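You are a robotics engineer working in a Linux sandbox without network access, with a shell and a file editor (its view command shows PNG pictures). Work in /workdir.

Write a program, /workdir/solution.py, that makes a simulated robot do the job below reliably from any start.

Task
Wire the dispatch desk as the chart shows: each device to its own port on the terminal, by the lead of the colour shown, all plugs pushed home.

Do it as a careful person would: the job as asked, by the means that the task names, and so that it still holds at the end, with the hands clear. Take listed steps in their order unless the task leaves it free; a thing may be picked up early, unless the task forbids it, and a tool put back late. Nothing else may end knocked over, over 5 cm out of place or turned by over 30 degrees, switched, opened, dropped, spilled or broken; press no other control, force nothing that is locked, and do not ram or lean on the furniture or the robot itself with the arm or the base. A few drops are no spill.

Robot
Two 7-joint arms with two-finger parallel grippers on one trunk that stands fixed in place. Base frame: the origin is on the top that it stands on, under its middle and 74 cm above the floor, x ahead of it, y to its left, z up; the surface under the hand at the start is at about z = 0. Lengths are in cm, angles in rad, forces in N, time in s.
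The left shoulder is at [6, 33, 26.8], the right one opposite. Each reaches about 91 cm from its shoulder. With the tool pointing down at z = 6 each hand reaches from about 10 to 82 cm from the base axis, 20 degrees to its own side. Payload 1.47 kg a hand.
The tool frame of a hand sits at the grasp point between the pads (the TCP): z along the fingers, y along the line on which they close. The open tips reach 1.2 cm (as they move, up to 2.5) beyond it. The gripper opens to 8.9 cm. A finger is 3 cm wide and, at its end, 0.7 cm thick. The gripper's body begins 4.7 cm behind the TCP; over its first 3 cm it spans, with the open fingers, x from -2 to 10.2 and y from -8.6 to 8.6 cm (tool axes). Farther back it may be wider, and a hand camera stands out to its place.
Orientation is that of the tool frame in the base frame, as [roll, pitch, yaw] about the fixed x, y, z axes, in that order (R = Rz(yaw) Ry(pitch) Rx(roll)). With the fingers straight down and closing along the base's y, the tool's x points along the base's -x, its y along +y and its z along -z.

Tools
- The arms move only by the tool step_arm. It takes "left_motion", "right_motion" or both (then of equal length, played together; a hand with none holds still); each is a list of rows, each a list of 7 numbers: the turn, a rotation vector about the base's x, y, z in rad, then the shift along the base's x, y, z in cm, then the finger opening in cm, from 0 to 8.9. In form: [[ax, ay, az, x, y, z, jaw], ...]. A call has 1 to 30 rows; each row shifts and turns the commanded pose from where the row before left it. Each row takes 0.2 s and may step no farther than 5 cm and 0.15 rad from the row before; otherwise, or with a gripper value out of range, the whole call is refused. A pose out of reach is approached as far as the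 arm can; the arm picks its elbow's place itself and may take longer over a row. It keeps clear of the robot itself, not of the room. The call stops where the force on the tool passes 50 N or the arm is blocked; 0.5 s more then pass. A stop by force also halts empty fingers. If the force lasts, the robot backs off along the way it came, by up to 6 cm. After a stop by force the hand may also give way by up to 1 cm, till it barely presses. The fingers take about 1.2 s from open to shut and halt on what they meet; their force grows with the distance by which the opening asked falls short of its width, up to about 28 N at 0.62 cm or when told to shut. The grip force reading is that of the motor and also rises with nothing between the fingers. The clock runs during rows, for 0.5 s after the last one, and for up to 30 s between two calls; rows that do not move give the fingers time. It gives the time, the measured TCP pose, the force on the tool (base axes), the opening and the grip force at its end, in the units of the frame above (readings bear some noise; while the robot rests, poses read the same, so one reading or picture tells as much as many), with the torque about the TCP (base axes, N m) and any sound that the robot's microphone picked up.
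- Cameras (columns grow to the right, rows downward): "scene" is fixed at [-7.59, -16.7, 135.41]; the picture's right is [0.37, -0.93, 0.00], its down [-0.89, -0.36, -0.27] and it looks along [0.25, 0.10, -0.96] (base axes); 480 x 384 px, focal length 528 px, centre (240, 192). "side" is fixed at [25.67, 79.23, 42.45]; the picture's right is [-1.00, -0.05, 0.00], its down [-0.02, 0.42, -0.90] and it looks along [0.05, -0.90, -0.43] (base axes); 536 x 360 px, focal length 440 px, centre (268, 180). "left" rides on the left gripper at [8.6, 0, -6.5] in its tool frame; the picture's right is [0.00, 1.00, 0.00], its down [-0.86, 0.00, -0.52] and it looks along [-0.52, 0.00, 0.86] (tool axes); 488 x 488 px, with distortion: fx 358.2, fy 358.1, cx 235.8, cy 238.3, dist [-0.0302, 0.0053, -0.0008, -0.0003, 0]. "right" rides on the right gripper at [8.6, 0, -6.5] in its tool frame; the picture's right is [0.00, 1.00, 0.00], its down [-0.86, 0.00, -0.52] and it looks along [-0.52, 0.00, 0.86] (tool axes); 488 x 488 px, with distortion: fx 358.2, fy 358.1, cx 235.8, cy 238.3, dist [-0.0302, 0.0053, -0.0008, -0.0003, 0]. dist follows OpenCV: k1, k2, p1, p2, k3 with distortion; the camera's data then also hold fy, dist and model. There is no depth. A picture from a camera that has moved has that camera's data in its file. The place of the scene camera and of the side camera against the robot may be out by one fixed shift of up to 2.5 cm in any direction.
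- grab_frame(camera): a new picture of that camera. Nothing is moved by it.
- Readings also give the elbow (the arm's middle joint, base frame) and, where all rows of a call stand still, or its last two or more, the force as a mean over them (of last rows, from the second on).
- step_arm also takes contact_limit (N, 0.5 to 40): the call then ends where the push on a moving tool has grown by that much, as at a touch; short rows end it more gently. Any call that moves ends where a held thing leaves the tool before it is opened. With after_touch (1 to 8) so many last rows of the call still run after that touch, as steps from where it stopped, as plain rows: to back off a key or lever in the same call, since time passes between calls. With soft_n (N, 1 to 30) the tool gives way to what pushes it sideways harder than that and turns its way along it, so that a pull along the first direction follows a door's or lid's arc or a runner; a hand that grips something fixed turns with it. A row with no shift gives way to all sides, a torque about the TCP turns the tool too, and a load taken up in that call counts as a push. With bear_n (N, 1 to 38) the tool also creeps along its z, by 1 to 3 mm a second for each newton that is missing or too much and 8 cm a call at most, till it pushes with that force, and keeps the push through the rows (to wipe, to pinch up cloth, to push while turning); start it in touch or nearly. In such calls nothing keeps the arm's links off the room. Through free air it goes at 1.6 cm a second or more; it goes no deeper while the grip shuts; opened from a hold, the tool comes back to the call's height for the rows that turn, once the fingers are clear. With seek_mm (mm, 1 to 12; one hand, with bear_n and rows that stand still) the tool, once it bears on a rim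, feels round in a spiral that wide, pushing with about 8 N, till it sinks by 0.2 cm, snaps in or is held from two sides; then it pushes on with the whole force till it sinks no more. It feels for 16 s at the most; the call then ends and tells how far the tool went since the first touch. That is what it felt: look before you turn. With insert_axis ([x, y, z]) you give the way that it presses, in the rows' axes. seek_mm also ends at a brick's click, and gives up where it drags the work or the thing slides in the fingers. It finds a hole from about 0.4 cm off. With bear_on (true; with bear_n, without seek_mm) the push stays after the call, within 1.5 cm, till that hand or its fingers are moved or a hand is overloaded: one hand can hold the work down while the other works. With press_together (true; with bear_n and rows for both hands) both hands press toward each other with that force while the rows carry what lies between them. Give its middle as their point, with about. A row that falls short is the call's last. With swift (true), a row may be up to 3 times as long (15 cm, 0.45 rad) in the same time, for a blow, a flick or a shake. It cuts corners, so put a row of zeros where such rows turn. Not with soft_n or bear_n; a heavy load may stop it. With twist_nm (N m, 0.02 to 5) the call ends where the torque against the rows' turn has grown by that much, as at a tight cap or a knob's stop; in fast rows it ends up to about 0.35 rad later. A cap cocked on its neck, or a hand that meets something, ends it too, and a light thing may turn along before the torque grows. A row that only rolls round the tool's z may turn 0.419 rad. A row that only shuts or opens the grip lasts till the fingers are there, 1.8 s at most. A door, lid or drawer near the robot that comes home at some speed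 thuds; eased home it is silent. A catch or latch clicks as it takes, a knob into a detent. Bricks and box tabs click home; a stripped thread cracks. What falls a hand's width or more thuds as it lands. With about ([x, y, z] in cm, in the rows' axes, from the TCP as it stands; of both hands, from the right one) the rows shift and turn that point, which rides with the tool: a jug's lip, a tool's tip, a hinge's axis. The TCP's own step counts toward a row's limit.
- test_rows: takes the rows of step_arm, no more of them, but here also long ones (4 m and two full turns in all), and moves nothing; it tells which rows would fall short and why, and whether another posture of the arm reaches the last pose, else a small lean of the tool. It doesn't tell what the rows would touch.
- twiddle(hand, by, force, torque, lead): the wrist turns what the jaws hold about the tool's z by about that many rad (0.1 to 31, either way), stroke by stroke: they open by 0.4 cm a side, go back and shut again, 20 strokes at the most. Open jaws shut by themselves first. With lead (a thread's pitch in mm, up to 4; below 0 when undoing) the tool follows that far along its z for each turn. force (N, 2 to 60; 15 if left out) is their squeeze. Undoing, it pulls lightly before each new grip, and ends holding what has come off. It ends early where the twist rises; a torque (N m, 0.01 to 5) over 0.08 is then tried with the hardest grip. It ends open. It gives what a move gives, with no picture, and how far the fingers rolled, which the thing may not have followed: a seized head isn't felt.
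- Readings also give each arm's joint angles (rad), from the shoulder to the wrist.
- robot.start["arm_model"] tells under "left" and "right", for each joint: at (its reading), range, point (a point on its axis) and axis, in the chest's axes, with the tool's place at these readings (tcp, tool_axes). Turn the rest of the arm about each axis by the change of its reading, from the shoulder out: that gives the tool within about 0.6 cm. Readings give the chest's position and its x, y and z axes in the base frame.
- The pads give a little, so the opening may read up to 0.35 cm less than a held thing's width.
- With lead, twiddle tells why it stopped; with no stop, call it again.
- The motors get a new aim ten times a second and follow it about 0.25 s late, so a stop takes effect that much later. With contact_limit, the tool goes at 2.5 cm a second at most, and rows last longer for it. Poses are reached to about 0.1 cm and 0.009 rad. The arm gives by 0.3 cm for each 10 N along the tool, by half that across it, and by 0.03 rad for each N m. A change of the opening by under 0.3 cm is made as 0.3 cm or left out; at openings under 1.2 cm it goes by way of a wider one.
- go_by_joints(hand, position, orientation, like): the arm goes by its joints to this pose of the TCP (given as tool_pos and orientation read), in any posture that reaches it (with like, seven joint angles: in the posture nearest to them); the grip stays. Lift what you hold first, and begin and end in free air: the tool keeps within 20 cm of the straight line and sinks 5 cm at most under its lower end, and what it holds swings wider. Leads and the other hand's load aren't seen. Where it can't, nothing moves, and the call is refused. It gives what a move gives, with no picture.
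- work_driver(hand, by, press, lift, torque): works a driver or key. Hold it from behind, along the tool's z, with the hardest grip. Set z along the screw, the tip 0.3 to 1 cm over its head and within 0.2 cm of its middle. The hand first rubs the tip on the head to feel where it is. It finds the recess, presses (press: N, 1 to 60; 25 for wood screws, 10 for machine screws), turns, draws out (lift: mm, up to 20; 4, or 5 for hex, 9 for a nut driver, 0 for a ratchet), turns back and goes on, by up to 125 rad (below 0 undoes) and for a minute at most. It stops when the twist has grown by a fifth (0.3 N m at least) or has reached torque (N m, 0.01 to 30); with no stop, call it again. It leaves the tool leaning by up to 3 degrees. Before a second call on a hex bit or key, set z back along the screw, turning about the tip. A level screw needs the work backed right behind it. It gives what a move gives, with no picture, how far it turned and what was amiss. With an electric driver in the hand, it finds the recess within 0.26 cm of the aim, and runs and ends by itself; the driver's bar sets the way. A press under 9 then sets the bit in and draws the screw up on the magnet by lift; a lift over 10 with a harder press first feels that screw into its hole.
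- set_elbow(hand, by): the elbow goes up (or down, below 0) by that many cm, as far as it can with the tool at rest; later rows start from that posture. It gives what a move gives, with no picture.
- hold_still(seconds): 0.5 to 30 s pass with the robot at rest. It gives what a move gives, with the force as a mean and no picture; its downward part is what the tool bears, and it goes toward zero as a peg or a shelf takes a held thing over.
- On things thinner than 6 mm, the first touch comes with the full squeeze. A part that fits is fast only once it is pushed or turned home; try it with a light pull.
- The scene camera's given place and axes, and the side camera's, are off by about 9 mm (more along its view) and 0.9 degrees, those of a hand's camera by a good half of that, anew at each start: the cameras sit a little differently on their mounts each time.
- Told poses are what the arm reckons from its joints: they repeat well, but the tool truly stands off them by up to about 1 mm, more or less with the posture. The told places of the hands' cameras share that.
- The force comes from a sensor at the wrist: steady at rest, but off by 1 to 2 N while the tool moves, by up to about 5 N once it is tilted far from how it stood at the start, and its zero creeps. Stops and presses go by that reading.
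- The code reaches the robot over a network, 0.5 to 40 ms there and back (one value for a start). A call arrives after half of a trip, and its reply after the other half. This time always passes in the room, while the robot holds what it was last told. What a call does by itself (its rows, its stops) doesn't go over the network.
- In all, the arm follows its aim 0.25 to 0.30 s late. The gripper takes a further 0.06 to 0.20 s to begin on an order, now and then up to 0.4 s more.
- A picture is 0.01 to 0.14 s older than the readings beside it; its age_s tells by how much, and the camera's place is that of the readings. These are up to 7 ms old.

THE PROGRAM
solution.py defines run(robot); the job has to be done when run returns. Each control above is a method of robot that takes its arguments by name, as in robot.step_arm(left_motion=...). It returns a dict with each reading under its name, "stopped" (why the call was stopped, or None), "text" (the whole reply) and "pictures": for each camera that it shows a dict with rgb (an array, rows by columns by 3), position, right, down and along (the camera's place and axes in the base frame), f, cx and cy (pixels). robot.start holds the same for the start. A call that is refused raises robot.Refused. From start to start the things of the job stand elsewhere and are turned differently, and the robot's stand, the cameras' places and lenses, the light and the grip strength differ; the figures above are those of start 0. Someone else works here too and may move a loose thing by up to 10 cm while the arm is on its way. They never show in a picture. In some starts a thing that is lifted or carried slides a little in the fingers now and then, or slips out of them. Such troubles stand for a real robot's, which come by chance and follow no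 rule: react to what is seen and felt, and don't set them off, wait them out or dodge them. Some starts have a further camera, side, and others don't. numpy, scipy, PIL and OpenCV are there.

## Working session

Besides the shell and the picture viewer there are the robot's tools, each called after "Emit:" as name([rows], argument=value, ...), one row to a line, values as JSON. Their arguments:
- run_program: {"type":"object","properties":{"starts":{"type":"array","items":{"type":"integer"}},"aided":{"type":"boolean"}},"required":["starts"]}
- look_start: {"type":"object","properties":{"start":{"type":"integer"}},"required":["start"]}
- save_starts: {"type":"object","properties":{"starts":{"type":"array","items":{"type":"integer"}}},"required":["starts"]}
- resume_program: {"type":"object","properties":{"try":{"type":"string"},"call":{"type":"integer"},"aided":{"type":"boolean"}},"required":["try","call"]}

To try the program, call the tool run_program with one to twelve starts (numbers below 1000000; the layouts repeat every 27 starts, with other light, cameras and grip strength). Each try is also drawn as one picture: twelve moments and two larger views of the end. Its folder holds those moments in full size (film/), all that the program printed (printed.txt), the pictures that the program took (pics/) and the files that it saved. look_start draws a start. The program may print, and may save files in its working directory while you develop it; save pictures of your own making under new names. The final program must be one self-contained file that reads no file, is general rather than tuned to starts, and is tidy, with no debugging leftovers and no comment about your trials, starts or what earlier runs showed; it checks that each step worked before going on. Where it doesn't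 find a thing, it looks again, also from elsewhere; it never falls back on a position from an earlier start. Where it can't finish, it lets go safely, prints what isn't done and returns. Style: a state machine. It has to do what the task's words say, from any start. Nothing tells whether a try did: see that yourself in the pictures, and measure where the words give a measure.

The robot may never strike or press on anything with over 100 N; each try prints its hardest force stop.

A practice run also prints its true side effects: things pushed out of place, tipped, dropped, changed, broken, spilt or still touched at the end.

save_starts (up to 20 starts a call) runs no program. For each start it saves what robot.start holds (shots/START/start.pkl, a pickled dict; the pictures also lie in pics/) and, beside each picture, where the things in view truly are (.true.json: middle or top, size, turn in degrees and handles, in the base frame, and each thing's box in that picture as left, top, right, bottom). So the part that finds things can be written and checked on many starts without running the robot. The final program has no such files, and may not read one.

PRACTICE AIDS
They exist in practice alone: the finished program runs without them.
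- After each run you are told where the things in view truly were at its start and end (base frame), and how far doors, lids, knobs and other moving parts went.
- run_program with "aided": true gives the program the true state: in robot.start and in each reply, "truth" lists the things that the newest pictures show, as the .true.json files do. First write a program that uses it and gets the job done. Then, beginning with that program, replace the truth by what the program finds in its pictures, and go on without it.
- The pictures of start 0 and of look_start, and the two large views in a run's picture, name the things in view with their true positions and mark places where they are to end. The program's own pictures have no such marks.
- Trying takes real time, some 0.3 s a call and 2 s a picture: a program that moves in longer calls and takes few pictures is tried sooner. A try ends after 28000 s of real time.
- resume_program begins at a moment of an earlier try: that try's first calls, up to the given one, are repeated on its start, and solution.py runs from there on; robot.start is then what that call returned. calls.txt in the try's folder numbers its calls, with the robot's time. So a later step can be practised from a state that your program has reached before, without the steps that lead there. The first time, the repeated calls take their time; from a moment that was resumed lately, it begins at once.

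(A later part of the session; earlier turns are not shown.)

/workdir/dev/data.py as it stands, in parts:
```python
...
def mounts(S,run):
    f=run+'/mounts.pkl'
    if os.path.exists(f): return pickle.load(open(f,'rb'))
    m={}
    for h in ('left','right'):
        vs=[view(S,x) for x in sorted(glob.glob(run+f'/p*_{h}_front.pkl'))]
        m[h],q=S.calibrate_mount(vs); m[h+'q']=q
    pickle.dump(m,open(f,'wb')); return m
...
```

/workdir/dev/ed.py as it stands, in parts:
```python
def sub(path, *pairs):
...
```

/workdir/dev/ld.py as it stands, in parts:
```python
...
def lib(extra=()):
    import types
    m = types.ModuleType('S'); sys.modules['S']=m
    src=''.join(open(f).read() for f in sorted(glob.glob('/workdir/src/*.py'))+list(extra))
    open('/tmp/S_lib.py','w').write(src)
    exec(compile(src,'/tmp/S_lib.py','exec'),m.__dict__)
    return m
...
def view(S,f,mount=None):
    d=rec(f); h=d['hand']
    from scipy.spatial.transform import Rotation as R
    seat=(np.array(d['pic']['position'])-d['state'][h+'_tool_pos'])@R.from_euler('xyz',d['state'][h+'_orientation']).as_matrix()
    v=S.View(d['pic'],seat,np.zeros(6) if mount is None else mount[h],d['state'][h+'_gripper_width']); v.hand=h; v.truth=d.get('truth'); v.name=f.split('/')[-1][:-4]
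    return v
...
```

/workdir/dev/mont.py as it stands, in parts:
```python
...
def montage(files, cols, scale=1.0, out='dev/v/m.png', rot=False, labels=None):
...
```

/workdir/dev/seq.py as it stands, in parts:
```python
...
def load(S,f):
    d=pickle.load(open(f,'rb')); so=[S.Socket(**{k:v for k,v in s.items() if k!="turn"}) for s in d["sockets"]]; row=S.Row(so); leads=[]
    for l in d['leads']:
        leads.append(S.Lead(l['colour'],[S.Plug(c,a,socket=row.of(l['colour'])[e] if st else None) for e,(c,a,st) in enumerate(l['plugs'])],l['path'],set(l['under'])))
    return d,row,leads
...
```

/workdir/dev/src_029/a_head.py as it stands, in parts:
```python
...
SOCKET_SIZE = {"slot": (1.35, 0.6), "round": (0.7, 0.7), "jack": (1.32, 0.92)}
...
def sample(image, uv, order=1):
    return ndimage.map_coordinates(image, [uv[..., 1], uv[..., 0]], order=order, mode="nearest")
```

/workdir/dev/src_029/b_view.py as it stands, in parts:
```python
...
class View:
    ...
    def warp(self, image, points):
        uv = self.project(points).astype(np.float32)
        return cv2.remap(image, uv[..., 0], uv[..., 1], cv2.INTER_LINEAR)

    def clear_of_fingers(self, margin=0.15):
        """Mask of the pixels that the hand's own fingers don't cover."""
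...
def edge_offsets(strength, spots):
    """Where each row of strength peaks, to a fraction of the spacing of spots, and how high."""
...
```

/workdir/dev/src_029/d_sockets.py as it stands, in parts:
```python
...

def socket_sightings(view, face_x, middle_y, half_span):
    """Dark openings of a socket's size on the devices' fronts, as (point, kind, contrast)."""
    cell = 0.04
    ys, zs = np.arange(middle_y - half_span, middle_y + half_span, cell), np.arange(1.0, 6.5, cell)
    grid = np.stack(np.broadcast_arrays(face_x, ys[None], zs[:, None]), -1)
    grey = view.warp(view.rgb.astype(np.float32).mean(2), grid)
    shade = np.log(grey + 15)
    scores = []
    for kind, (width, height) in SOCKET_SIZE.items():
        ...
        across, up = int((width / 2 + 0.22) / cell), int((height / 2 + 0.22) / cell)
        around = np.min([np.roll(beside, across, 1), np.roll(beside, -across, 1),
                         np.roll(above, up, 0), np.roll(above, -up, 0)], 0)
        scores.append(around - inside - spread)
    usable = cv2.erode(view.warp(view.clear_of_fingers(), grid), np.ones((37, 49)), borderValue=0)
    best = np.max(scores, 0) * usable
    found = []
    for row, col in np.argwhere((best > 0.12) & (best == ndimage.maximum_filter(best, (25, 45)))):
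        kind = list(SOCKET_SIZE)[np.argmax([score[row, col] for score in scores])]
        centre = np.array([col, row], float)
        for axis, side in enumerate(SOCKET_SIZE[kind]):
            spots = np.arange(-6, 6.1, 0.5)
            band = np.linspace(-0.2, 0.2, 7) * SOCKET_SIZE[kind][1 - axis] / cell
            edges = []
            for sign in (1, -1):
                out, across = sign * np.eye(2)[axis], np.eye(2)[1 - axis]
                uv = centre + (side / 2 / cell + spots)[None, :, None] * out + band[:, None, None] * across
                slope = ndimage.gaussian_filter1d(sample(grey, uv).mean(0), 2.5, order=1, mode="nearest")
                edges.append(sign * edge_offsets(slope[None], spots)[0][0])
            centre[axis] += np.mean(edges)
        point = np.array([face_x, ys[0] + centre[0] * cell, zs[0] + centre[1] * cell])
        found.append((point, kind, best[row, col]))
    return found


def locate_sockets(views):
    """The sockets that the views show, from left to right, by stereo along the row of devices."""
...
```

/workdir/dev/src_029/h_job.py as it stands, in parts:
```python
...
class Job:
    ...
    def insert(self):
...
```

Emit:
run_program(starts=[41,42,46,48,51,52,55,56,58,59,70,77])

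```text
start 41: the program ran to its end; ended at 886 s after 520 calls; force stops 0; side effects: none; picture: runs/029_start41/film.png
truly, at the start (base frame, cm): blue lead middle [33.4, -11.0, 0.3]; blue plug middle [30.7, 12.3, 0.8], turned 7.0 degrees; blue plug middle [36.1, -34.3, 0.8], turned -173.0 degrees; green lead middle [15.8, -24.1, 0.3]; green plug middle [10.9, -6.8, 0.8], turned 16.0 degrees; green plug middle [20.7, -41.4, 0.8], turned -164.0 degrees; red lead middle [29.8, 18.3, 0.3]; red plug middle [25.4, 35.7, 0.8], turned 14.0 degrees; red plug middle [34.1, 0.9, 0.8], turned -166.0 degrees; white lead middle [22.1, -15.2, 0.3]; white plug middle [15.5, 3.1, 0.8], turned 20.0 degrees; white plug middle [28.6, -33.5, 0.8], turned -160.0 degrees; yellow lead middle [18.5, 16.8, 0.3]; yellow plug middle [15.6, 36.2, 0.8], turned 9.0 degrees; yellow plug middle [21.5, -2.6, 0.8], turned -171.0 degrees; wiring chart middle [64.5, -3.6, 13.3], turned -89.0 degrees
truly, at the end (base frame, cm): blue lead middle [27.6, 16.9, 1.4]; blue plug middle [37.4, 31.5, 3.4], turned -89.0 degrees; blue plug middle [37.4, 1.7, 3.4], turned -91.0 degrees; green lead middle [28.1, 12.0, 1.9]; green plug middle [37.4, 17.0, 3.4], turned -90.0 degrees; green plug middle [37.4, 5.2, 3.5], turned -89.0 degrees; red lead middle [28.7, -9.2, 1.7]; red plug middle [37.4, -1.9, 3.4], turned -91.0 degrees; red plug middle [37.4, -19.0, 3.5], turned -89.0 degrees; white lead middle [28.9, -16.6, 1.6]; white plug middle [37.5, -5.6, 3.4], turned -90.0 degrees; white plug middle [37.5, -28.9, 3.4], turned -91.0 degrees; yellow lead middle [31.4, -24.3, 2.8]; yellow plug middle [37.6, -9.2, 3.4], turned -89.0 degrees; yellow plug middle [37.7, -39.4, 3.4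], turned -91.0 degrees
All plugs are home.
rpR22 rpR bIL bIR wIR !plan>plan wIL rpR rpL16 rpR16 rIL rIR yIR gpR16 yIR gIL gIR clock 886 real 2780

start 42: the program ran to its end; ended at 1030 s after 579 calls; force stops 1, the hardest at 50 N; side effects: none; picture: runs/029_start42/film.png
truly, at the start (base frame, cm): blue lead middle [31.1, -5.8, 0.3]; blue plug middle [30.7, 17.7, 0.8], turned 1.0 degrees; blue plug middle [31.5, -29.2, 0.8], turned -179.0 degrees; green lead middle [16.5, -25.0, 0.4]; green plug middle [11.5, -7.8, 0.8], turned 16.0 degrees; green plug middle [21.3, -42.3, 0.8], turned -166.0 degrees; red lead middle [16.7, 7.1, 0.3]; red plug middle [16.5, 25.0, 0.8], turned 1.0 degrees; red plug middle [17.0, -10.9, 0.8], turned -179.0 degrees; white lead middle [21.2, -25.7, 0.3]; white plug middle [26.8, -7.0, 0.8], turned -17.0 degrees; white plug middle [15.7, -44.3, 0.8], turned 163.0 degrees; yellow lead middle [30.1, 24.1, 0.3]; yellow plug middle [26.9, 43.5, 0.8], turned 9.0 degrees; yellow plug middle [33.4, 4.7, 0.8], turned -171.0 degrees; wiring chart middle [62.9, -5.9, 13.3], turned -88.0 degrees
truly, at the end (base frame, cm): blue lead middle [27.5, 12.0, 1.4]; blue plug middle [37.4, 26.5, 3.4], turned -89.0 degrees; blue plug middle [37.4, -3.3, 3.4], turned -92.0 degrees; green lead middle [28.6, 7.8, 2.2]; green plug middle [37.4, 12.1, 3.4], turned -92.0 degrees; green plug middle [37.4, 0.2, 3.5], turned -90.0 degrees; red lead middle [28.6, -14.8, 2.1]; red plug middle [37.4, -7.0, 3.5], turned -90.0 degrees; red plug middle [37.4, -24.0, 3.4], turned -91.0 degrees; white lead middle [29.2, -21.3, 1.6]; white plug middle [37.5, -10.6, 3.4], turned -90.0 degrees; white plug middle [37.5, -34.0,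 3.4], turned -90.0 degrees; yellow lead middle [31.4, -29.3, 2.7]; yellow plug middle [37.6, -14.2, 3.4], turned -89.0 degrees; yellow plug middle [37.6, -44.4, 3.4], turned -91.0 degrees
All plugs are home.
ypR16 wpR16 gpR16 ypL bIL bIR gIR gcL wpR16 gIR !insert>aim wIL !plan>plan wpR16 wcR wIR yIR yIL rIR rIL clock 1030 real 2970

start 46: the program ran to its end; ended at 860 s after 476 calls; force stops 0; side effects: none; picture: runs/029_start46/film.png
truly, at the start (base frame, cm): blue lead middle [30.3, -13.0, 0.3]; blue plug middle [32.0, 10.4, 0.8], turned -4.0 degrees; blue plug middle [28.7, -36.4, 0.8], turned 176.0 degrees; green lead middle [16.0, -18.3, 0.3]; green plug middle [12.1, -0.8, 0.8], turned 13.0 degrees; green plug middle [20.0, -35.8, 0.8], turned -167.0 degrees; red lead middle [28.0, 28.7, 0.3]; red plug middle [31.7, 46.2, 0.8], turned -12.0 degrees; red plug middle [24.2, 11.1, 0.8], turned 168.0 degrees; white lead middle [25.7, -27.1, 0.3]; white plug middle [22.8, -7.9, 0.8], turned 17.0 degrees; white plug middle [24.7, -46.4, 0.8], turned 173.0 degrees; yellow lead middle [16.8, 23.0, 0.3]; yellow plug middle [17.4, 42.6, 0.8], turned -2.0 degrees; yellow plug middle [16.1, 3.3, 0.8], turned 178.0 degrees; wiring chart middle [63.2, -0.6, 13.3], turned -91.0 degrees
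truly, at the end (base frame, cm): blue lead middle [27.5, 16.8, 1.5]; blue plug middle [37.4, 31.4, 3.4], turned -88.0 degrees; blue plug middle [37.4, 1.7, 3.5], turned -91.0 degrees; green lead middle [28.1, 12.1, 1.9]; green plug middle [37.4, 17.1, 3.4], turned -91.0 degrees; green plug middle [37.4, 5.2, 3.5], turned -90.0 degrees; red lead middle [28.6, -9.4, 1.7]; red plug middle [37.4, -1.9, 3.4], turned -92.0 degrees; red plug middle [37.4, -18.9, 3.4], turned -92.0 degrees; white lead middle [28.9, -16.9, 1.5]; white plug middle [37.5, -5.6, 3.4], turned -89.0 degrees; white plug middle [37.5, -29.0, 3.4], turned -90.0 degrees; yellow lead middle [31.4, -24.2, 2.8]; yellow plug middle [37.7, -9.2, 3.4], turned -90.0 degrees; yellow plug middle [37.6, -39.4, 3.4], turned -91.0 degrees
All plugs are home.
rpR22 bIL gpR16 bIR wIL wIR rIR rIL !insert>aim !plan>plan gpR gIL gIR ypR16 yIR yIL clock 860 real 2631

start 48: the program ran to its end; ended at 1035 s after 579 calls; force stops 1, the hardest at 50 N; side effects: none; picture: runs/029_start48/film.png
truly, at the start (base frame, cm): blue lead middle [31.1, 13.2, 0.4]; blue plug middle [30.2, 36.6, 0.8], turned 2.0 degrees; blue plug middle [35.1, -9.8, 0.9], turned -158.0 degrees; green lead middle [32.3, -16.1, 0.3]; green plug middle [33.4, 1.8, 0.8], turned -2.0 degrees; green plug middle [31.2, -34.1, 0.8], turned 177.0 degrees; red lead middle [30.2, 33.2, 0.3]; red plug middle [25.8, 50.5, 0.8], turned 15.0 degrees; red plug middle [34.9, 15.9, 0.8], turned -165.0 degrees; white lead middle [20.8, -23.0, 0.3]; white plug middle [25.2, -4.0, 0.8], turned -13.0 degrees; white plug middle [16.4, -42.0, 0.8], turned 167.0 degrees; yellow lead middle [18.3, 25.8, 0.3]; yellow plug middle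 [19.8, 45.4, 0.8], turned -5.0 degrees; yellow plug middle [16.7, 6.3, 0.8], turned 175.0 degrees; wiring chart middle [63.8, 3.7, 13.3], turned -90.0 degrees
truly, at the end (base frame, cm): blue lead middle [27.5, 22.0, 1.4]; blue plug middle [37.4, 36.4, 3.4], turned -88.0 degrees; blue plug middle [37.4, 6.6, 3.4], turned -91.0 degrees; green lead middle [28.2, 17.3, 2.0]; green plug middle [37.4, 22.1, 3.4], turned -92.0 degrees; green plug middle [37.4, 10.2, 3.5], turned -90.0 degrees; red lead middle [28.6, -4.9, 1.6]; red plug middle [37.4, 3.0, 3.4], turned -90.0 degrees; red plug middle [37.4, -14.0, 3.4], turned -90.0 degrees; white lead middle [28.8, -11.7, 1.6]; white plug middle [37.5, -0.6, 3.4], turned -90.0 degrees; white plug middle [37.4, -23.9, 3.4], turned -91.0 degrees; yellow lead middle [31.4, -19.3, 2.7]; yellow plug middle [37.7, -4.2, 3.4], turned -90.0 degrees; yellow plug middle [37.6, -34.4, 3.4], turned -91.0 degrees
All plugs are home.
bcR rpL28 wpL16 gcR bpR rIR bcL rIL bIL bIL gpR gIL gIR wIR wIL ypR16 yIR yIL !insert>aim clock 1035 real 3145

start 51: the program ran to its end; ended at 2433 s after 1288 calls; force stops 0; side effects: none; picture: runs/029_start51/film.png
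truly, at the start (base frame, cm): blue lead middle [32.5, 0.1, 0.3]; blue plug middle [30.4, 23.5, 0.8], turned 5.0 degrees; blue plug middle [34.7, -23.2, 0.8], turned -175.0 degrees; green lead middle [16.3, -14.5, 0.3]; green plug middle [16.6, 3.4, 0.8], turned -1.0 degrees; green plug middle [16.1, -32.5, 0.8], turned 179.0 degrees; red lead middle [21.7, 13.7, 0.8]; red plug middle [23.0, 31.7, 0.8], turned -3.0 degrees; red plug middle [21.1, -4.1, 0.8], turned 177.0 degrees; white lead middle [30.4, -20.4, 0.3]; white plug middle [27.1, -1.2, 0.8], turned 10.0 degrees; white plug middle [33.6, -39.6, 0.8], turned -170.0 degrees; yellow lead middle [24.6, 22.3, 0.3]; yellow plug middle [27.3, 41.7, 0.8], turned -8.0 degrees; yellow plug middle [21.8, 2.8, 0.8], turned 172.0 degrees; wiring chart middle [63.3, -3.0, 13.3], turned -94.0 degrees
truly, at the end (base frame, cm): blue lead middle [27.4, 17.2, 1.5]; blue plug middle [37.4, 31.5, 3.4], turned -89.0 degrees; blue plug middle [37.3, 1.8, 3.4], turned -95.0 degrees; green lead middle [28.1, 12.1, 1.8]; green plug middle [37.4, 17.1, 3.4], turned -92.0 degrees; green plug middle [37.4, 5.2, 3.4], turned -90.0 degrees; red lead middle [19.1, -7.1, 1.1]; red plug middle [28.4, -3.0, 1.3], turned -4.0 degrees; red plug middle [27.6, -16.0, 1.1], turned -162.0 degrees; white lead middle [29.4, -16.0, 1.5]; white plug middle [37.5, -5.6, 3.4], turned -89.0 degrees; white plug middle [37.4, -29.0, 3.4], turned -91.0 degrees; yellow lead middle [31.2, -24.1, 2.1]; yellow plug middle [37.6, -9.3, 3.4], turned -88.0 degrees; yellow plug middle [37.6, -39.4, 3.4], turned -92.0 degrees
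Not done: no plug is home in the sockets for red at y = -2, red at y = -19
bpL wIL wIR bpR yIR !stop bIL rpL22 yIR yIR rIL !insert>put_down rcL bIR gIL gIL rpL16 rIR !nosnap rcR rIL !insert>put_down rTR6 rIR !insert>put_down rpL16 rpL rTL6 rIL !insert>put_down rTR6 rTR6 rIL !insert>put_down rTR6 rIL !insert>put_down rTR6 rIR !insert>put_down rTL6 rIR !insert>put_down rTR6 rIL !insert>put_down rTL6 rIR !insert>put_down rIL !insert>put_down rTR6 !plan>plan rIR !insert>put_down rTL6 rIL !insert>put_down !look>finish clock 2433 real 7579

start 52: the program ran to its end; ended at 1102 s after 649 calls; force stops 0; side effects: none; picture: runs/029_start52/film.png
truly, at the start (base frame, cm): blue lead middle [34.6, -4.4, 0.3]; blue plug middle [34.9, 19.1, 0.8], turned -1.0 degrees; blue plug middle [34.3, -27.8, 0.8], turned 179.0 degrees; green lead middle [14.4, -25.3, 0.3]; green plug middle [12.1, -7.5, 0.8], turned 7.0 degrees; green plug middle [16.7, -43.1, 0.8], turned -173.0 degrees; red lead middle [20.6, 8.3, 0.3]; red plug middle [23.7, 25.9, 0.8], turned -10.0 degrees; red plug middle [17.5, -9.4, 0.8], turned 170.0 degrees; white lead middle [26.4, -23.9, 0.3]; white plug middle [22.1, -4.9, 0.8], turned 13.0 degrees; white plug middle [30.7, -42.9, 0.8], turned -167.0 degrees; yellow lead middle [31.4, 18.7, 0.3]; yellow plug middle [35.6, 37.8, 0.8], turned -12.0 degrees; yellow plug middle [27.1, -0.5, 0.8], turned 168.0 degrees; wiring chart middle [64.4, -1.5, 13.3], turned -89.0 degrees
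truly, at the end (base frame, cm): blue lead middle [27.5, 17.1, 1.5]; blue plug middle [37.4, 31.5, 3.4], turned -89.0 degrees; blue plug middle [37.4, 1.7, 3.4], turned -92.0 degrees; green lead middle [28.1, 12.0, 1.7]; green plug middle [37.4, 17.0, 3.4], turned -90.0 degrees; green plug middle [37.4, 5.2, 3.4], turned -90.0 degrees; red lead middle [28.6, -9.7, 1.8]; red plug middle [37.4, -2.0, 3.5], turned -90.0 degrees; red plug middle [37.4, -19.0, 3.4], turned -91.0 degrees; white lead middle [28.8, -16.8, 1.9]; white plug middle [37.5, -5.6, 3.4], turned -90.0 degrees; white plug middle [37.3, -29.0, 3.5], turned -90.0 degrees; yellow lead middle [31.5, -24.2, 2.4]; yellow plug middle [37.6, -9.2, 3.4], turned -90.0 degrees; yellow plug middle [37.6, -39.4, 3.4], turned -92.0 degrees
All plugs are home.
bpL22 !carry>release wpL16 ycL wcR rpL16 bpL28 !carry>release bcR bpL yIR !grip>release ypL yIR yIL rIR bIR bIL rIL wIR wIL !plan>plan !plan>plan gcR gIL gIR clock 1102 real 3119

start 55: the program ran to its end; ended at 1112 s after 627 calls; force stops 0; side effects: none; picture: runs/029_start55/film.png
truly, at the start (base frame, cm): blue lead middle [27.3, 2.3, 0.3]; blue plug middle [27.5, 25.6, 0.8], turned 0.0 degrees; blue plug middle [25.9, -20.9, 0.8], turned 172.0 degrees; green lead middle [30.3, -36.0, 0.3]; green plug middle [35.3, -18.9, 0.8], turned -6.0 degrees; green plug middle [24.6, -53.1, 0.8], turned 166.0 degrees; red lead middle [34.1, 15.4, 0.3]; red plug middle [33.6, 33.3, 0.8], turned 1.0 degrees; red plug middle [34.5, -2.6, 0.8], turned -179.0 degrees; white lead middle [31.9, -30.8, 0.4]; white plug middle [31.0, -11.5, 0.8], turned 1.0 degrees; white plug middle [31.3, -49.9, 0.8], turned 168.0 degrees; yellow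 lead middle [24.7, 25.8, 0.3]; yellow plug middle [30.4, 44.6, 0.8], turned -17.0 degrees; yellow plug middle [19.1, 7.0, 0.8], turned 163.0 degrees; wiring chart middle [64.0, -1.1, 13.3], turned -91.0 degrees
truly, at the end (base frame, cm): blue lead middle [27.5, 16.6, 1.4]; blue plug middle [37.4, 31.5, 3.4], turned -89.0 degrees; blue plug middle [37.4, 1.6, 3.4], turned -90.0 degrees; green lead middle [28.0, 11.7, 1.8]; green plug middle [37.3, 17.1, 3.4], turned -92.0 degrees; green plug middle [37.4, 5.2, 3.5], turned -90.0 degrees; red lead middle [28.6, -9.7, 1.8]; red plug middle [37.4, -2.0, 3.5], turned -90.0 degrees; red plug middle [37.4, -18.9, 3.4], turned -91.0 degrees; white lead middle [28.9, -16.9, 1.5]; white plug middle [37.5, -5.6, 3.4], turned -90.0 degrees; white plug middle [37.5, -29.0, 3.4], turned -90.0 degrees; yellow lead middle [31.4, -24.3, 2.8]; yellow plug middle [37.7, -9.2, 3.4], turned -90.0 degrees; yellow plug middle [37.7, -39.5, 3.4], turned -90.0 degrees
All plugs are home.
ypL16 rpR22 rpR16 bIL rpR16 bIR gpL22 gIL wpR wpR wIL gIR rpL22 wIR rIR rIL !nosnap !check>press !press>check ypR16 yIR yIL clock 1112 real 3380

start 56: the program ran to its end; ended at 709 s after 408 calls; force stops 0; side effects: none; picture: runs/029_start56/film.png
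truly, at the start (base frame, cm): blue lead middle [33.3, -4.3, 0.3]; blue plug middle [31.2, 19.0, 0.8], turned 5.0 degrees; blue plug middle [35.3, -27.7, 0.8], turned -175.0 degrees; green lead middle [17.7, -26.2, 0.3]; green plug middle [21.3, -8.6, 0.8], turned -11.0 degrees; green plug middle [14.1, -43.8, 0.8], turned 169.0 degrees; red lead middle [29.5, 18.5, 0.4]; red plug middle [25.4, 35.9, 0.8], turned 16.0 degrees; red plug middle [35.5, 1.4, 0.8], turned -164.0 degrees; white lead middle [25.8, -23.3, 0.3]; white plug middle [27.1, -3.9, 0.8], turned -4.0 degrees; white plug middle [24.5, -42.7, 0.8], turned 176.0 degrees; yellow lead middle [16.5, 22.8, 0.3]; yellow plug middle [15.9, 42.4, 0.8], turned 2.0 degrees; yellow plug middle [17.2, 3.1, 0.8], turned -178.0 degrees; wiring chart middle [63.2, -1.6, 13.3], turned -93.0 degrees
truly, at the end (base frame, cm): blue lead middle [27.6, 16.9, 1.4]; blue plug middle [37.4, 31.5, 3.4], turned -89.0 degrees; blue plug middle [37.4, 1.7, 3.4], turned -91.0 degrees; green lead middle [28.1, 12.1, 1.7]; green plug middle [37.4, 17.1, 3.4], turned -92.0 degrees; green plug middle [37.4, 5.2, 3.4], turned -89.0 degrees; red lead middle [28.5, -9.8, 1.7]; red plug middle [37.4, -2.0, 3.4], turned -90.0 degrees; red plug middle [37.4, -18.9, 3.4], turned -93.0 degrees; white lead middle [28.9, -16.9, 1.6]; white plug middle [37.4, -5.6, 3.4], turned -89.0 degrees; white plug middle [37.4, -29.0, 3.5], turned -90.0 degrees; yellow lead middle [31.4, -24.3, 2.9]; yellow plug middle [37.6, -9.2, 3.5], turned -90.0 degrees; yellow plug middle [37.6, -39.5, 3.4], turned -91.0 degrees
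All plugs are home.
rpR28 rpR16 bIL bIR wIL wIL rIR rIL gIR gIR yIR yIR clock 709 real 2028

start 58: the program ran to its end; ended at 971 s after 551 calls; force stops 0; side effects: none; picture: runs/029_start58/film.png
truly, at the start (base frame, cm): blue lead middle [34.2, -3.4, 0.3]; blue plug middle [36.4, 20.0, 0.8], turned -4.0 degrees; blue plug middle [31.9, -26.7, 0.8], turned 178.0 degrees; green lead middle [14.5, -4.5, 0.3]; green plug middle [16.3, 13.4, 0.8], turned -6.0 degrees; green plug middle [12.7, -22.4, 0.8], turned 174.0 degrees; red lead middle [28.1, 27.5, 0.3]; red plug middle [23.6, 44.8, 0.8], turned 14.0 degrees; red plug middle [32.5, 10.1, 0.8], turned -166.0 degrees; white lead middle [31.0, -20.5, 0.3]; white plug middle [27.3, -1.4, 0.8], turned 11.0 degrees; white plug middle [34.7, -39.6, 0.8], turned -169.0 degrees; yellow lead middle [17.6, 34.0, 0.3]; yellow plug middle [12.6, 53.1, 0.8], turned 15.0 degrees; yellow plug middle [22.5, 15.0, 0.8], turned -165.0 degrees; wiring chart middle [64.3, 12.7, 13.3], turned -89.0 degrees
truly, at the end (base frame, cm): blue lead middle [27.6, 27.0, 1.4]; blue plug middle [37.4, 41.5, 3.4], turned -89.0 degrees; blue plug middle [37.4, 11.6, 3.4], turned -91.0 degrees; green lead middle [28.1, 22.0, 1.9]; green plug middle [37.4, 27.0, 3.4], turned -90.0 degrees; green plug middle [37.4, 15.2, 3.5], turned -90.0 degrees; red lead middle [28.6, 0.1, 1.8]; red plug middle [37.4, 8.0, 3.4], turned -90.0 degrees; red plug middle [37.4, -9.0, 3.4], turned -90.0 degrees; white lead middle [28.9, -7.0, 1.5]; white plug middle [37.4, 4.4, 3.4], turned -89.0 degrees; white plug middle [37.4, -19.0, 3.4], turned -89.0 degrees; yellow lead middle [31.4, -14.3, 2.6]; yellow plug middle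 [37.6, 0.8, 3.4], turned -90.0 degrees; yellow plug middle [37.6, -29.5, 3.4], turned -91.0 degrees
All plugs are home.
wcR rpL ypL bpR16 bcR wIL wIR !plan>plan !plan>plan ypL yIR yIL rpR16 bIL rIL bIR rIR gIL gIR clock 971 real 2880

start 59: the program ran to its end; ended at 908 s after 546 calls; force stops 1, the hardest at 50 N; side effects: none; picture: runs/029_start59/film.png
truly, at the start (base frame, cm): blue lead middle [32.8, -8.8, 0.3]; blue plug middle [30.6, 14.5, 0.8], turned 5.0 degrees; blue plug middle [35.0, -32.2, 0.8], turned -175.0 degrees; green lead middle [14.5, -20.9, 0.3]; green plug middle [9.3, -3.7, 0.8], turned 17.0 degrees; green plug middle [19.7, -38.1, 0.8], turned -163.0 degrees; red lead middle [36.8, 26.5, 0.3]; red plug middle [37.0, 44.4, 0.8], turned -1.0 degrees; red plug middle [36.6, 8.5, 0.8], turned 179.0 degrees; white lead middle [25.9, -28.4, 0.3]; white plug middle [23.9, -9.0, 0.8], turned 6.0 degrees; white plug middle [27.9, -47.8, 0.8], turned -174.0 degrees; yellow lead middle [24.4, 21.4, 0.3]; yellow plug middle [24.5, 41.0, 0.8], turned 0.0 degrees; yellow plug middle [24.4, 1.7, 0.8], turned 180.0 degrees; wiring chart middle [63.5, -0.7, 13.3], turned -93.0 degrees
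truly, at the end (base frame, cm): blue lead middle [27.6, 16.8, 1.4]; blue plug middle [37.4, 31.5, 3.4], turned -89.0 degrees; blue plug middle [37.4, 1.6, 3.4], turned -90.0 degrees; green lead middle [28.1, 12.1, 1.7]; green plug middle [37.4, 17.1, 3.4], turned -91.0 degrees; green plug middle [37.4, 5.2, 3.4], turned -90.0 degrees; red lead middle [28.5, -9.8, 2.2]; red plug middle [37.4, -2.0, 3.5], turned -90.0 degrees; red plug middle [37.4, -19.0, 3.4], turned -91.0 degrees; white lead middle [28.9, -16.8, 1.6]; white plug middle [37.4, -5.6, 3.4], turned -89.0 degrees; white plug middle [37.4, -29.0, 3.5], turned -90.0 degrees; yellow lead middle [31.3, -24.2, 2.7]; yellow plug middle [37.6, -9.2, 3.4], turned -89.0 degrees; yellow plug middle [37.6, -39.4, 3.4], turned -92.0 degrees
All plugs are home.
bpL gpL28 wIL wIL yIR yIL bpR16 rpL16 rpR28 bpR rIR !nosnap !check>press !press>check rIL bIL bIR gIL gIR clock 908 real 2741

start 70: the program ran to its end; ended at 62 s after 59 calls; force stops 0; side effects: none; picture: runs/029_start70/film.png
truly, at the start (base frame, cm): blue lead middle [32.8, -2.6, 0.3]; blue plug middle [35.9, 20.6, 0.8], turned -8.0 degrees; blue plug middle [29.7, -25.9, 0.8], turned 172.0 degrees; green lead middle [16.0, -15.5, 0.3]; green plug middle [10.2, 1.4, 0.8], turned 19.0 degrees; green plug middle [21.7, -32.6, 0.8], turned -161.0 degrees; red lead middle [36.0, 26.4, 0.5]; red plug middle [41.6, 43.5, 0.8], turned -14.0 degrees; red plug middle [32.7, 8.6, 1.0], turned 167.0 degrees; white lead middle [35.8, -20.7, 0.3]; white plug middle [36.1, -1.3, 0.8], turned -1.0 degrees; white plug middle [35.6, -40.2, 0.8], turned 179.0 degrees; yellow lead middle [29.2, 13.3, 0.3]; yellow plug middle [35.1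, 32.0, 0.8], turned -18.0 degrees; yellow plug middle [23.2, -5.4, 0.8], turned 162.0 degrees; wiring chart middle [62.8, -1.2, 13.3], turned -87.0 degrees
truly, at the end (base frame, cm): blue lead middle [32.8, -2.6, 0.3]; blue plug middle [35.9, 20.6, 0.8], turned -8.0 degrees; blue plug middle [29.7, -25.9, 0.8], turned 172.0 degrees; green lead middle [16.0, -15.5, 0.3]; green plug middle [10.2, 1.4, 0.8], turned 19.0 degrees; green plug middle [21.7, -32.6, 0.8], turned -161.0 degrees; red lead middle [36.0, 26.4, 0.5]; red plug middle [41.6, 43.5, 0.8], turned -14.0 degrees; red plug middle [32.7, 8.6, 1.0], turned 167.0 degrees; white lead middle [35.8, -20.7, 0.3]; white plug middle [36.1, -1.3, 0.8], turned -1.0 degrees; white plug middle [35.6, -40.2, 0.8], turned 179.0 degrees; yellow lead middle [29.2, 13.3, 0.3]; yellow plug middle [35.1, 32.0, 0.8], turned -18.0 degrees; yellow plug middle [23.2, -5.4, 0.8], turned 162.0 degrees
Not done: the sockets or the chart could not be made out, so nothing is wired.
!survey>survey !survey>survey !survey>finish clock 62 real 157

start 77: the program ran to its end; ended at 1388 s after 794 calls; force stops 1, the hardest at 50 N; side effects: none; picture: runs/029_start77/film.png
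truly, at the start (base frame, cm): blue lead middle [30.3, -11.8, 0.4]; blue plug middle [29.9, 11.5, 0.8], turned 2.0 degrees; blue plug middle [29.3, -35.0, 0.8], turned 176.0 degrees; green lead middle [34.8, -16.6, 0.3]; green plug middle [33.0, 1.2, 0.8], turned 5.0 degrees; green plug middle [37.5, -34.4, 0.8], turned -169.0 degrees; red lead middle [27.7, 28.8, 0.3]; red plug middle [31.3, 46.4, 0.8], turned -12.0 degrees; red plug middle [24.1, 11.2, 0.8], turned 168.0 degrees; white lead middle [31.8, -28.1, 0.3]; white plug middle [27.6, -9.4, 0.8], turned 4.0 degrees; white plug middle [36.1, -46.7, 0.8], turned -170.0 degrees; yellow lead middle [19.3, 19.3, 0.3]; yellow plug middle [14.6, 38.4, 0.8], turned 14.0 degrees; yellow plug middle [24.0, 0.2, 0.8], turned -166.0 degrees; spares box middle [65.0, -48.0, 3.0], turned -86.0 degrees
truly, at the end (base frame, cm): blue lead middle [27.5, 17.1, 1.8]; blue plug middle [37.3, 31.5, 3.4], turned -89.0 degrees; blue plug middle [37.4, 1.6, 3.5], turned -90.0 degrees; green lead middle [28.1, 11.4, 1.5]; green plug middle [37.4, 17.1, 3.4], turned -94.0 degrees; green plug middle [37.4, 5.2, 3.4], turned -90.0 degrees; red lead middle [28.6, -9.8, 2.0]; red plug middle [37.4, -2.0, 3.5], turned -90.0 degrees; red plug middle [37.4, -19.0, 3.4], turned -91.0 degrees; white lead middle [29.5, -15.7, 1.7]; white plug middle [37.5, -5.6, 3.4], turned -90.0 degrees; white plug middle [37.5, -28.9, 3.4], turned -91.0 degrees; yellow lead middle [31.3, -24.3, 2.3]; yellow plug middle [37.6, -9.2, 3.4], turned -90.0 degrees; yellow plug middle [37.6, -39.4, 3.4], turned -91.0 degrees
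All plugs are home.
wpL gpL16 bpR gcR bpR wIL wIR bpL bpR16 bpL bpR16 bcR bpR16 yIR bpL28 bpR22 !grip>release yIL rpR gIL gIL rpL16 bIL bIR !plan>plan rpR rIR rIL clock 1388 real 4075
```

```bash
cd /workdir; grep -E "sockets|==" runs/029_start70/log.txt | cut -c1-330; cat src/b_view.py; python3 dev/pics.py 5 0.48 029_start70:0,2,4,6,8,1,3,5,7,9
```

```text
== survey
   sockets [[38.98, 31.5, 3.32], [38.98, 17.04, 3.34], [38.98, 5.22, 3.35], [38.98, 1.61, 3.34], [38.98, -1.99, 3.35], [38.98, -5.6, 3.35], [38.98, -9.21, 3.34], [38.98, -19.01, 3.37], [38.98, -29.01, 3.37], [38.98, -39.5, 3.39]]
== survey
   sockets [[38.98, 31.5, 3.33], [38.98, 17.04, 3.34], [38.98, 5.22, 3.35], [38.98, 1.61, 3.34], [38.98, -2.0, 3.34], [38.98, -5.6, 3.35], [38.98, -9.21, 3.35], [38.98, -19.01, 3.36], [38.98, -29.01, 3.37], [38.98, -39.5, 3.39]]
== survey
   sockets [[38.97, 31.5, 3.34], [38.97, 17.03, 3.32], [38.97, 5.22, 3.34], [38.97, 1.61, 3.34], [38.97, -1.99, 3.35], [38.97, -5.6, 3.36], [38.97, -9.2, 3.35], [38.97, -19.01, 3.37], [38.97, -29.01, 3.38], [38.97, -39.5, 3.39]]
== finish

# ------------------------------------------------------------------------------------ cameras

class View:
    """A picture of a hand camera. seat is the camera's told place on the tool, mount how it truly sits."""

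    def __init__(self, picture, seat, mount, opening):
        self.rgb = np.asarray(picture["rgb"])
        self.opening = opening
        self.focal = np.array([picture["f"], picture.get("fy", picture["f"])], float)
        self.centre = np.array([picture["cx"], picture["cy"]], float)
        self.dist = np.array(picture.get("dist", np.zeros(5)), float)
        told = np.array([picture["right"], picture["down"], picture["along"]], float)
        self.tool_axes = Rotation.from_matrix(told.T @ CAMERA_AXES).as_matrix()
        self.tool_place = np.array(picture["position"], float) - self.tool_axes @ seat
        self.set_mount(mount)

    def set_mount(self, mount):
        """mount: shift and rotation vector of the camera against its nominal pose, in its own axes."""
        self.place = self.from_tool(CAMERA_PLACE + mount[:3] @ CAMERA_AXES)
        self.axes = Rotation.from_rotvec(mount[3:6]).as_matrix().T @ CAMERA_AXES @ self.tool_axes.T

    def from_tool(self, points):
        return self.tool_place + points @ self.tool_axes.T

    def project(self, points):
        local = (points - self.place) @ self.axes.T
        depth = np.maximum(local[..., 2], 1e-3)
        x, y = np.clip(local[..., 0] / depth, -1.5, 1.5), np.clip(local[..., 1] / depth, -1.5, 1.5)
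        k1, k2, p1, p2, k3 = self.dist
        r2 = x * x + y * y
        gain = 1 + r2 * (k1 + r2 * (k2 + r2 * k3))
        bent = np.stack([x * gain + 2 * p1 * x * y + p2 * (r2 + 2 * x * x),
                         y * gain + 2 * p2 * x * y + p1 * (r2 + 2 * y * y)], -1)
        return bent * self.focal + self.centre

    def rays(self, uv):
        matrix = np.array([[self.focal[0], 0, self.centre[0]], [0, self.focal[1], self.centre[1]], [0, 0, 1]])
        flat = cv2.undistortPoints(np.asarray(uv, float).reshape(-1, 1, 2), matrix, self.dist)[:, 0]
        return (np.c_[flat, np.ones(len(flat))] @ self.axes).reshape(np.shape(uv)[:-1] + (3,))

    def onto_plane(self, uv, axis, level):
        rays = self.rays(uv)
        return self.place + rays * ((level - self.place[axis]) / rays[..., axis])[..., None]

    def warp(self, image, points):
        uv = self.project(points).astype(np.float32)
        return cv2.remap(image, uv[..., 0], uv[..., 1], cv2.INTER_LINEAR)

    def clear_of_fingers(self, margin=0.15):
        """Mask of the pixels that the hand's own fingers don't cover."""
        mask = np.ones(self.rgb.shape[:2], np.uint8)
        blocks = (((-1.6, 1.6), (0.0, 0.72), (-4.0, 0.0)), ((-0.8, 0.8), (0.7, 1.45), (-4.0, -0.8)),
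                  ((-1.7, 1.7), (0.4, 2.1), (-5.2, -3.5)), ((-1.7, 1.7), (1.0, 4.5), (-7.5, -5.0)))
        for sign in (1, -1):
            for spans in blocks:
                grown = [(low - margin, high + margin) for low, high in spans]
                corners = np.stack(np.meshgrid(*grown), -1).reshape(-1, 3)
                corners = (corners + [0, self.opening / 2, tip_reach(self.opening)]) * [1, sign, 1]
                outline = cv2.convexHull(self.project(self.from_tool(corners)).astype(np.int32))
                cv2.fillConvexPoly(mask, outline, 0)
        mask[:2], mask[-2:], mask[:, :2], mask[:, -2:] = 0, 0, 0, 0
        return mask


def edge_offsets(strength, spots):
    """Where each row of strength peaks, to a fraction of the spacing of spots, and how high."""
    rows = np.arange(len(strength))
    best = np.clip(strength.argmax(1), 1, len(spots) - 2)
    before, peak, after = (strength[rows, best + k] for k in (-1, 0, 1))
    shift = np.clip(0.5 * (before - after) / np.minimum(before - 2 * peak + after, -1e-9), -1, 1)
    inner = (peak >= before) & (peak >= after)
    return spots[best] + shift * (spots[1] - spots[0]), peak * inner


# Outline edges of one finger, from the middle of its pad's tip: ends and outward direction.
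FINGER_EDGES = (((1.498, 0.30, 0.018), (1.498, 0.58, 0.018), (0, 0, 1)),
                ((-1.1, 0.0, 0.026), (1.0, 0.0, 0.026), (0, -1, 1)),
                ((-1.469, 0.007, -3.2), (-1.469, 0.007, -0.35), (0, -1, 0)),
                ((1.588, 0.689, -1.1), (1.588, 0.689, -0.35), (0, 1, 0)))


def finger_outline(view, opening):
    """Points on the fingers' outline in the picture, with their outward normals."""
    points, along, outward = [], [], []
    for sign in (1, -1):
        mirror = np.array([1, sign, 1])
        for start, end, normal in FINGER_EDGES:
            count = max(6, int(np.linalg.norm(np.subtract(end, start)) / 0.15))
            points.append((np.linspace(start, end, count) + [0, opening / 2, tip_reach(opening)]) * mirror)
            along.append(np.tile(np.subtract(end, start) * mirror, (count, 1)))
            outward.append(np.tile(normal * mirror, (count, 1)))
    points, along, outward = np.vstack(points), np.vstack(along), np.vstack(outward)
    uv = view.project(view.from_tool(points))
    tangent = view.project(view.from_tool(points + 0.01 * along)) - uv
    normals = np.c_[-tangent[:, 1], tangent[:, 0]] / np.linalg.norm(tangent, axis=1, keepdims=True)
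    normals *= np.sign(np.sum(normals * (view.project(view.from_tool(points + 0.01 * outward)) - uv), 1))[:, None]
    return points, uv, normals


def calibrate_mount(views):
    """Find how a hand's camera sits on its mount from the outline of the hand's black fingers."""
    greys = [view.rgb.astype(np.float32).mean(2) for view in views]
    steps = np.arange(-1.8, 1.81, 0.12)
    shifts = np.stack(np.meshgrid(steps, steps, steps), -1).reshape(-1, 3)
    score = np.zeros(len(shifts))
    for view, grey in zip(views, greys):
        view.set_mount(np.zeros(6))
        points, _, normals = finger_outline(view, view.opening)
        shade = np.log(cv2.GaussianBlur(grey, (0, 0), 2.0) + 10)
        uv = view.project(view.from_tool(points[::3])[None] - (shifts @ view.axes)[:, None])
        contrast = sample(shade, uv + 4 * normals[::3], 0) - sample(shade, uv - 4 * normals[::3], 0)
        score += np.clip(contrast, -0.3, 0.6).mean(1)
    guess = np.r_[shifts[score.argmax()], np.zeros(3 + len(views))]
    smooth = [cv2.GaussianBlur(grey, (0, 0), 0.8) for grey in greys]

    def outlines(params):
        for view, slack in zip(views, params[6:]):
            view.set_mount(params[:6])
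            yield finger_outline(view, view.opening + slack)[1:]

    for reach in (7, 4, 2.5):
        spots = np.arange(-reach, reach + 0.01, 0.5)
        seen = []
        for grey, (uv, normals) in zip(smooth, outlines(guess)):
            profile = sample(grey, uv[:, None] + spots[:, None] * normals[:, None], 3)
            offsets, peaks = edge_offsets(np.gradient(profile, axis=1), spots)
            good = (peaks > 3) & (uv.min(1) > reach) & (uv.max(1) < len(grey) - reach)
            seen.append((uv + offsets[:, None] * normals, normals, good))

        def misfit(params):
            gaps = np.concatenate([np.sum((uv - found) * normals, 1)[good]
                                   for (uv, _), (found, normals, good) in zip(outlines(params), seen)])
            robust = np.sign(gaps) * np.sqrt(np.log1p((gaps / (0.12 * reach)) ** 2))
            return np.r_[robust / 2, params[:3] / 0.6, params[3:6] / 0.005, params[6:] / 0.03]

        fit = least_squares(misfit, guess, x_scale=np.r_[[0.1] * 3, [0.005] * 3, [0.03] * len(views)])
        guess = fit.x
    for view in views:
        view.set_mount(guess[:6])
    total = sum(len(good) for _, _, good in seen)
    return guess[:6], np.sum(np.abs(fit.fun[:-len(guess)]) < 0.5) / total
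```

View /workdir/dev/v/m.png

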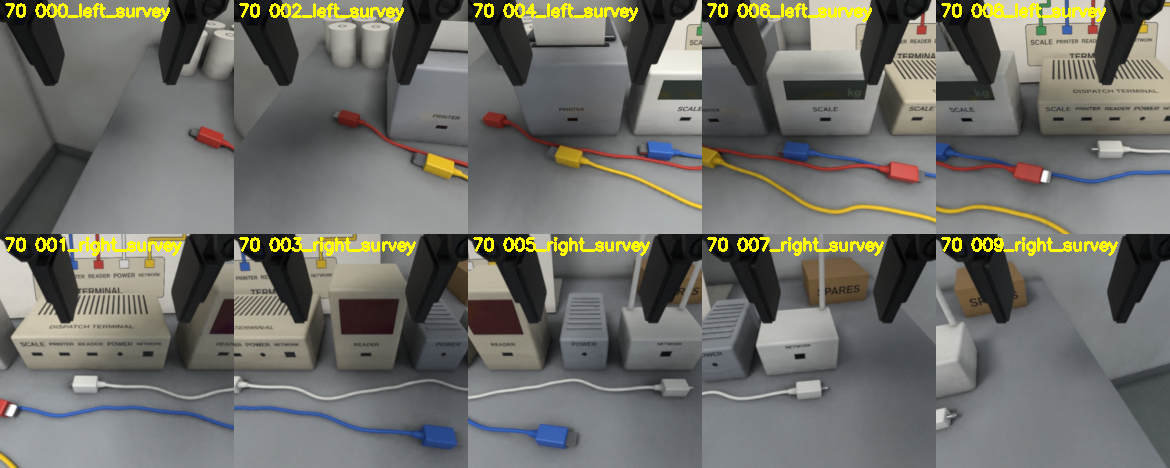

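```bash
cd /workdir && cat > dev/t_kinds.py <<'EOF'
"""votes for the sockets' kinds in logged surveys"""
import sys; sys.path.insert(0,'/workdir/dev')
from data import *
S=lib(); np.set_printoptions(precision=2,suppress=True,linewidth=200); exec(os.environ.get('PATCH',''))
TRUE='slot slot slot slot slot round jack slot round jack'.split()
for run in sorted(sum([glob.glob(f'/workdir/runs/{p}') for p in sys.argv[1:]],[])):
    m=pickle.load(open(run+'/mounts.pkl','rb')); vs=[view(S,f,m) for f in sorted(glob.glob(run+'/p*_survey.pkl'))[:10]]
    if len(vs)<10: continue
    so=S.locate_sockets(vs); fx=so[0].place[0]; out=[]
    seen=[x for v in vs for x in S.socket_sightings(v,fx,v.place[1],14.0)]
    for s,t in zip(so,TRUE):
        votes=[(k[0],round(float(c),2)) for p,k,c in seen if abs(p[1]-s.place[1])<1 and abs(p[2]-s.place[2])<.5]
        if any(k!=t[0] for k,c in votes): out.append((t,str(s.kind),votes))
    print(run[-11:],len(so),out,flush=True)
EOF
python3 dev/t_kinds.py '029_*' '025_*' 2>&1 | sed "s/np.str_//g" | cut -c1-260
```

```text
025_start34 10 []
025_start35 10 []
025_start37 10 []
025_start39 10 []
025_start40 10 []
025_start43 10 []
025_start44 10 []
025_start53 10 []
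025_start57 10 []
025_start60 10 []
025_start72 10 []
025_start74 10 []
029_start41 10 []
029_start42 10 []
029_start46 10 []
029_start48 10 []
029_start51 10 []
029_start52 10 []
029_start55 10 []
029_start56 10 []
029_start58 10 []
029_start59 10 []
029_start70 10 [('jack', 'slot', [('j', 1.06), ('s', 1.28)])]
029_start77 10 []
```

```bash
cd /workdir && cat > /tmp/e4.py <<'EOF'
import sys; sys.path.insert(0,'/workdir/dev')
from data import *
S=lib(); np.set_printoptions(precision=2,suppress=True,linewidth=200)
TRUE='slot slot slot slot slot round jack slot round jack'.split()
import collections; R=collections.defaultdict(list); ims=[]
for run in sorted(glob.glob('/workdir/runs/02[1259]_*')):
    if not os.path.exists(run+'/mounts.pkl'): continue
    m=pickle.load(open(run+'/mounts.pkl','rb')); vs=[view(S,f,m) for f in sorted(glob.glob(run+'/p*_survey.pkl'))[:10]]
    if len(vs)<10: continue
    so=S.locate_sockets(vs)
    for s,t in zip(so,TRUE):
        sizes=[]
        for v in vs:
            if abs(v.place[1]-s.place[1])>13: continue
            g=np.arange(-1.1,1.11,0.04); P=s.place+np.stack(np.broadcast_arrays(0.,g[None],g[:,None]),-1)
            if v.warp(v.clear_of_fingers(),P).min()==0: continue
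            im=v.warp(v.rgb.astype(np.float32).mean(2),P)
            if run.endswith('70') and t=='jack': ims.append(np.repeat(np.clip(im*1.5,0,255).astype(np.uint8)[::-1,:,None],3,2))
            c=len(g)//2+0; sz=[]
            for prof in (im[c-3:c+4].mean(0),im[:,c-3:c+4].mean(1)):
                d=S.ndimage.gaussian_filter1d(prof,1.5,order=1,mode='nearest'); k=np.abs(g)<0.9
                sz.append(g[k][np.argmax(d[k])]-g[k][np.argmin(d[k])])
            sizes.append(sz)
        R[t].append(np.median(sizes,0))
for t,v in R.items():
    v=np.array(v); print(t,len(v),np.percentile(v[:,0],[0,2,50,98,100]),np.percentile(v[:,1],[0,2,50,98,100]))
montage(ims,6,3.0,'/workdir/dev/v/m.png')
EOF
python3 /tmp/e4.py
```

```text
slot 252 [1.28 1.28 1.32 1.36 1.38] [0.48 0.5  0.56 0.6  0.64]
round 84 [0.56 0.56 0.6  0.64 0.64] [0.5  0.55 0.6  0.64 0.64]
jack 84 [1.28 1.28 1.32 1.36 1.36] [0.84 0.84 0.92 0.96 0.96]
```

View /workdir/dev/v/m.png

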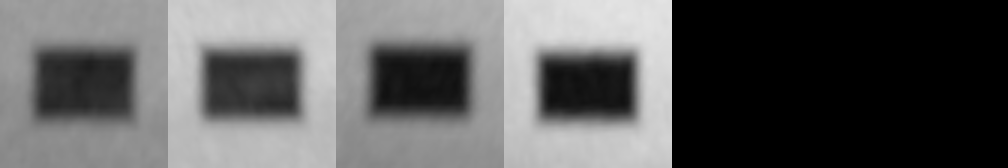

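```bash
cd /workdir && cat > /tmp/sock.py <<'EOF'
import sys; sys.path.insert(0,'/workdir/dev')
from data import *
S=lib(); out={}
for run in sorted(glob.glob('/workdir/runs/0[12][12459]_*')):
    if not os.path.exists(run+'/mounts.pkl'): continue
    m=pickle.load(open(run+'/mounts.pkl','rb')); vs=[view(S,f,m) for f in sorted(glob.glob(run+'/p*_survey.pkl'))[:10]]
    if len(vs)<10: continue
    so=S.locate_sockets(vs); out[run]=(np.array([s.place for s in so]),''.join(s.kind[0] for s in so))
pickle.dump(out,open(sys.argv[1],'wb'))
print(len(out),[(r[-11:],k) for r,(p,k) in out.items() if k!='sssssrjsrj'])
P=np.array([p for p,k in out.values() if len(p)==10]); P[:,:,1]-=np.round(P[:,4:5,1]); np.set_printoptions(precision=3,suppress=True,linewidth=200)
E=P-np.array([[39,y,3.4] for y in (33.5,19,7.2,3.6,0,-3.6,-7.2,-17,-27,-37.5)])
print('mean',E.mean((0,1)),'sd',E.std((0,1)),'max',np.abs(E).max((0,1)))
EOF
python3 /tmp/sock.py /tmp/so_a.pkl & sleep 5; cat > /tmp/e5.py <<'EOF'
import sys; sys.path.insert(0,'/workdir/dev')
from ed import sub
sub('src/d_sockets.py',
(('        kind = list(SOCKET_SIZE)[np.argmax','        found.append((point'),'''        centre, size = opening_outline(grey, np.array([col, row], float), 0.95 / cell)
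        kind = min(SOCKET_SIZE, key=lambda name: np.linalg.norm(size * cell - SOCKET_SIZE[name]))
        point = np.array([face_x, ys[0] + centre[0] * cell, zs[0] + centre[1] * cell])
'''),
('def socket_sightings(','''def opening_outline(grey, centre, reach):
    """The middle and the size, in pixels, of the dark opening round a point of a picture."""
    spots, band, size = np.arange(0, reach, 0.5), np.linspace(-0.14, 0.14, 7) * reach, np.zeros(2)
    for axis, (out, across) in enumerate((np.eye(2), np.eye(2)[::-1])):
        uv = centre + np.array([spots, -spots])[:, None, :, None] * out + band[:, None, None] * across
        slopes = ndimage.gaussian_filter1d(sample(grey, uv).mean(1), 2.5, order=1, mode="nearest")
        edges, _ = edge_offsets(slopes, spots)
        centre, size[axis] = centre + out * (edges[0] - edges[1]) / 2, edges.sum()
    return centre, size


def socket_sightings('''))
EOF
python3 /tmp/e5.py; python3 /tmp/sock.py /tmp/so_b.pkl; wait
```

```text
54 [('021_start25', 'sssssrssrj'), ('029_start70', 'sssssrjsrs')]
mean [ 0.032 -0.01  -0.05 ] sd [0.04  0.054 0.062] max [0.182 0.308 0.269]
54 []
mean [ 0.031 -0.01  -0.049] sd [0.04  0.055 0.06 ] max [0.182 0.308 0.268]
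```

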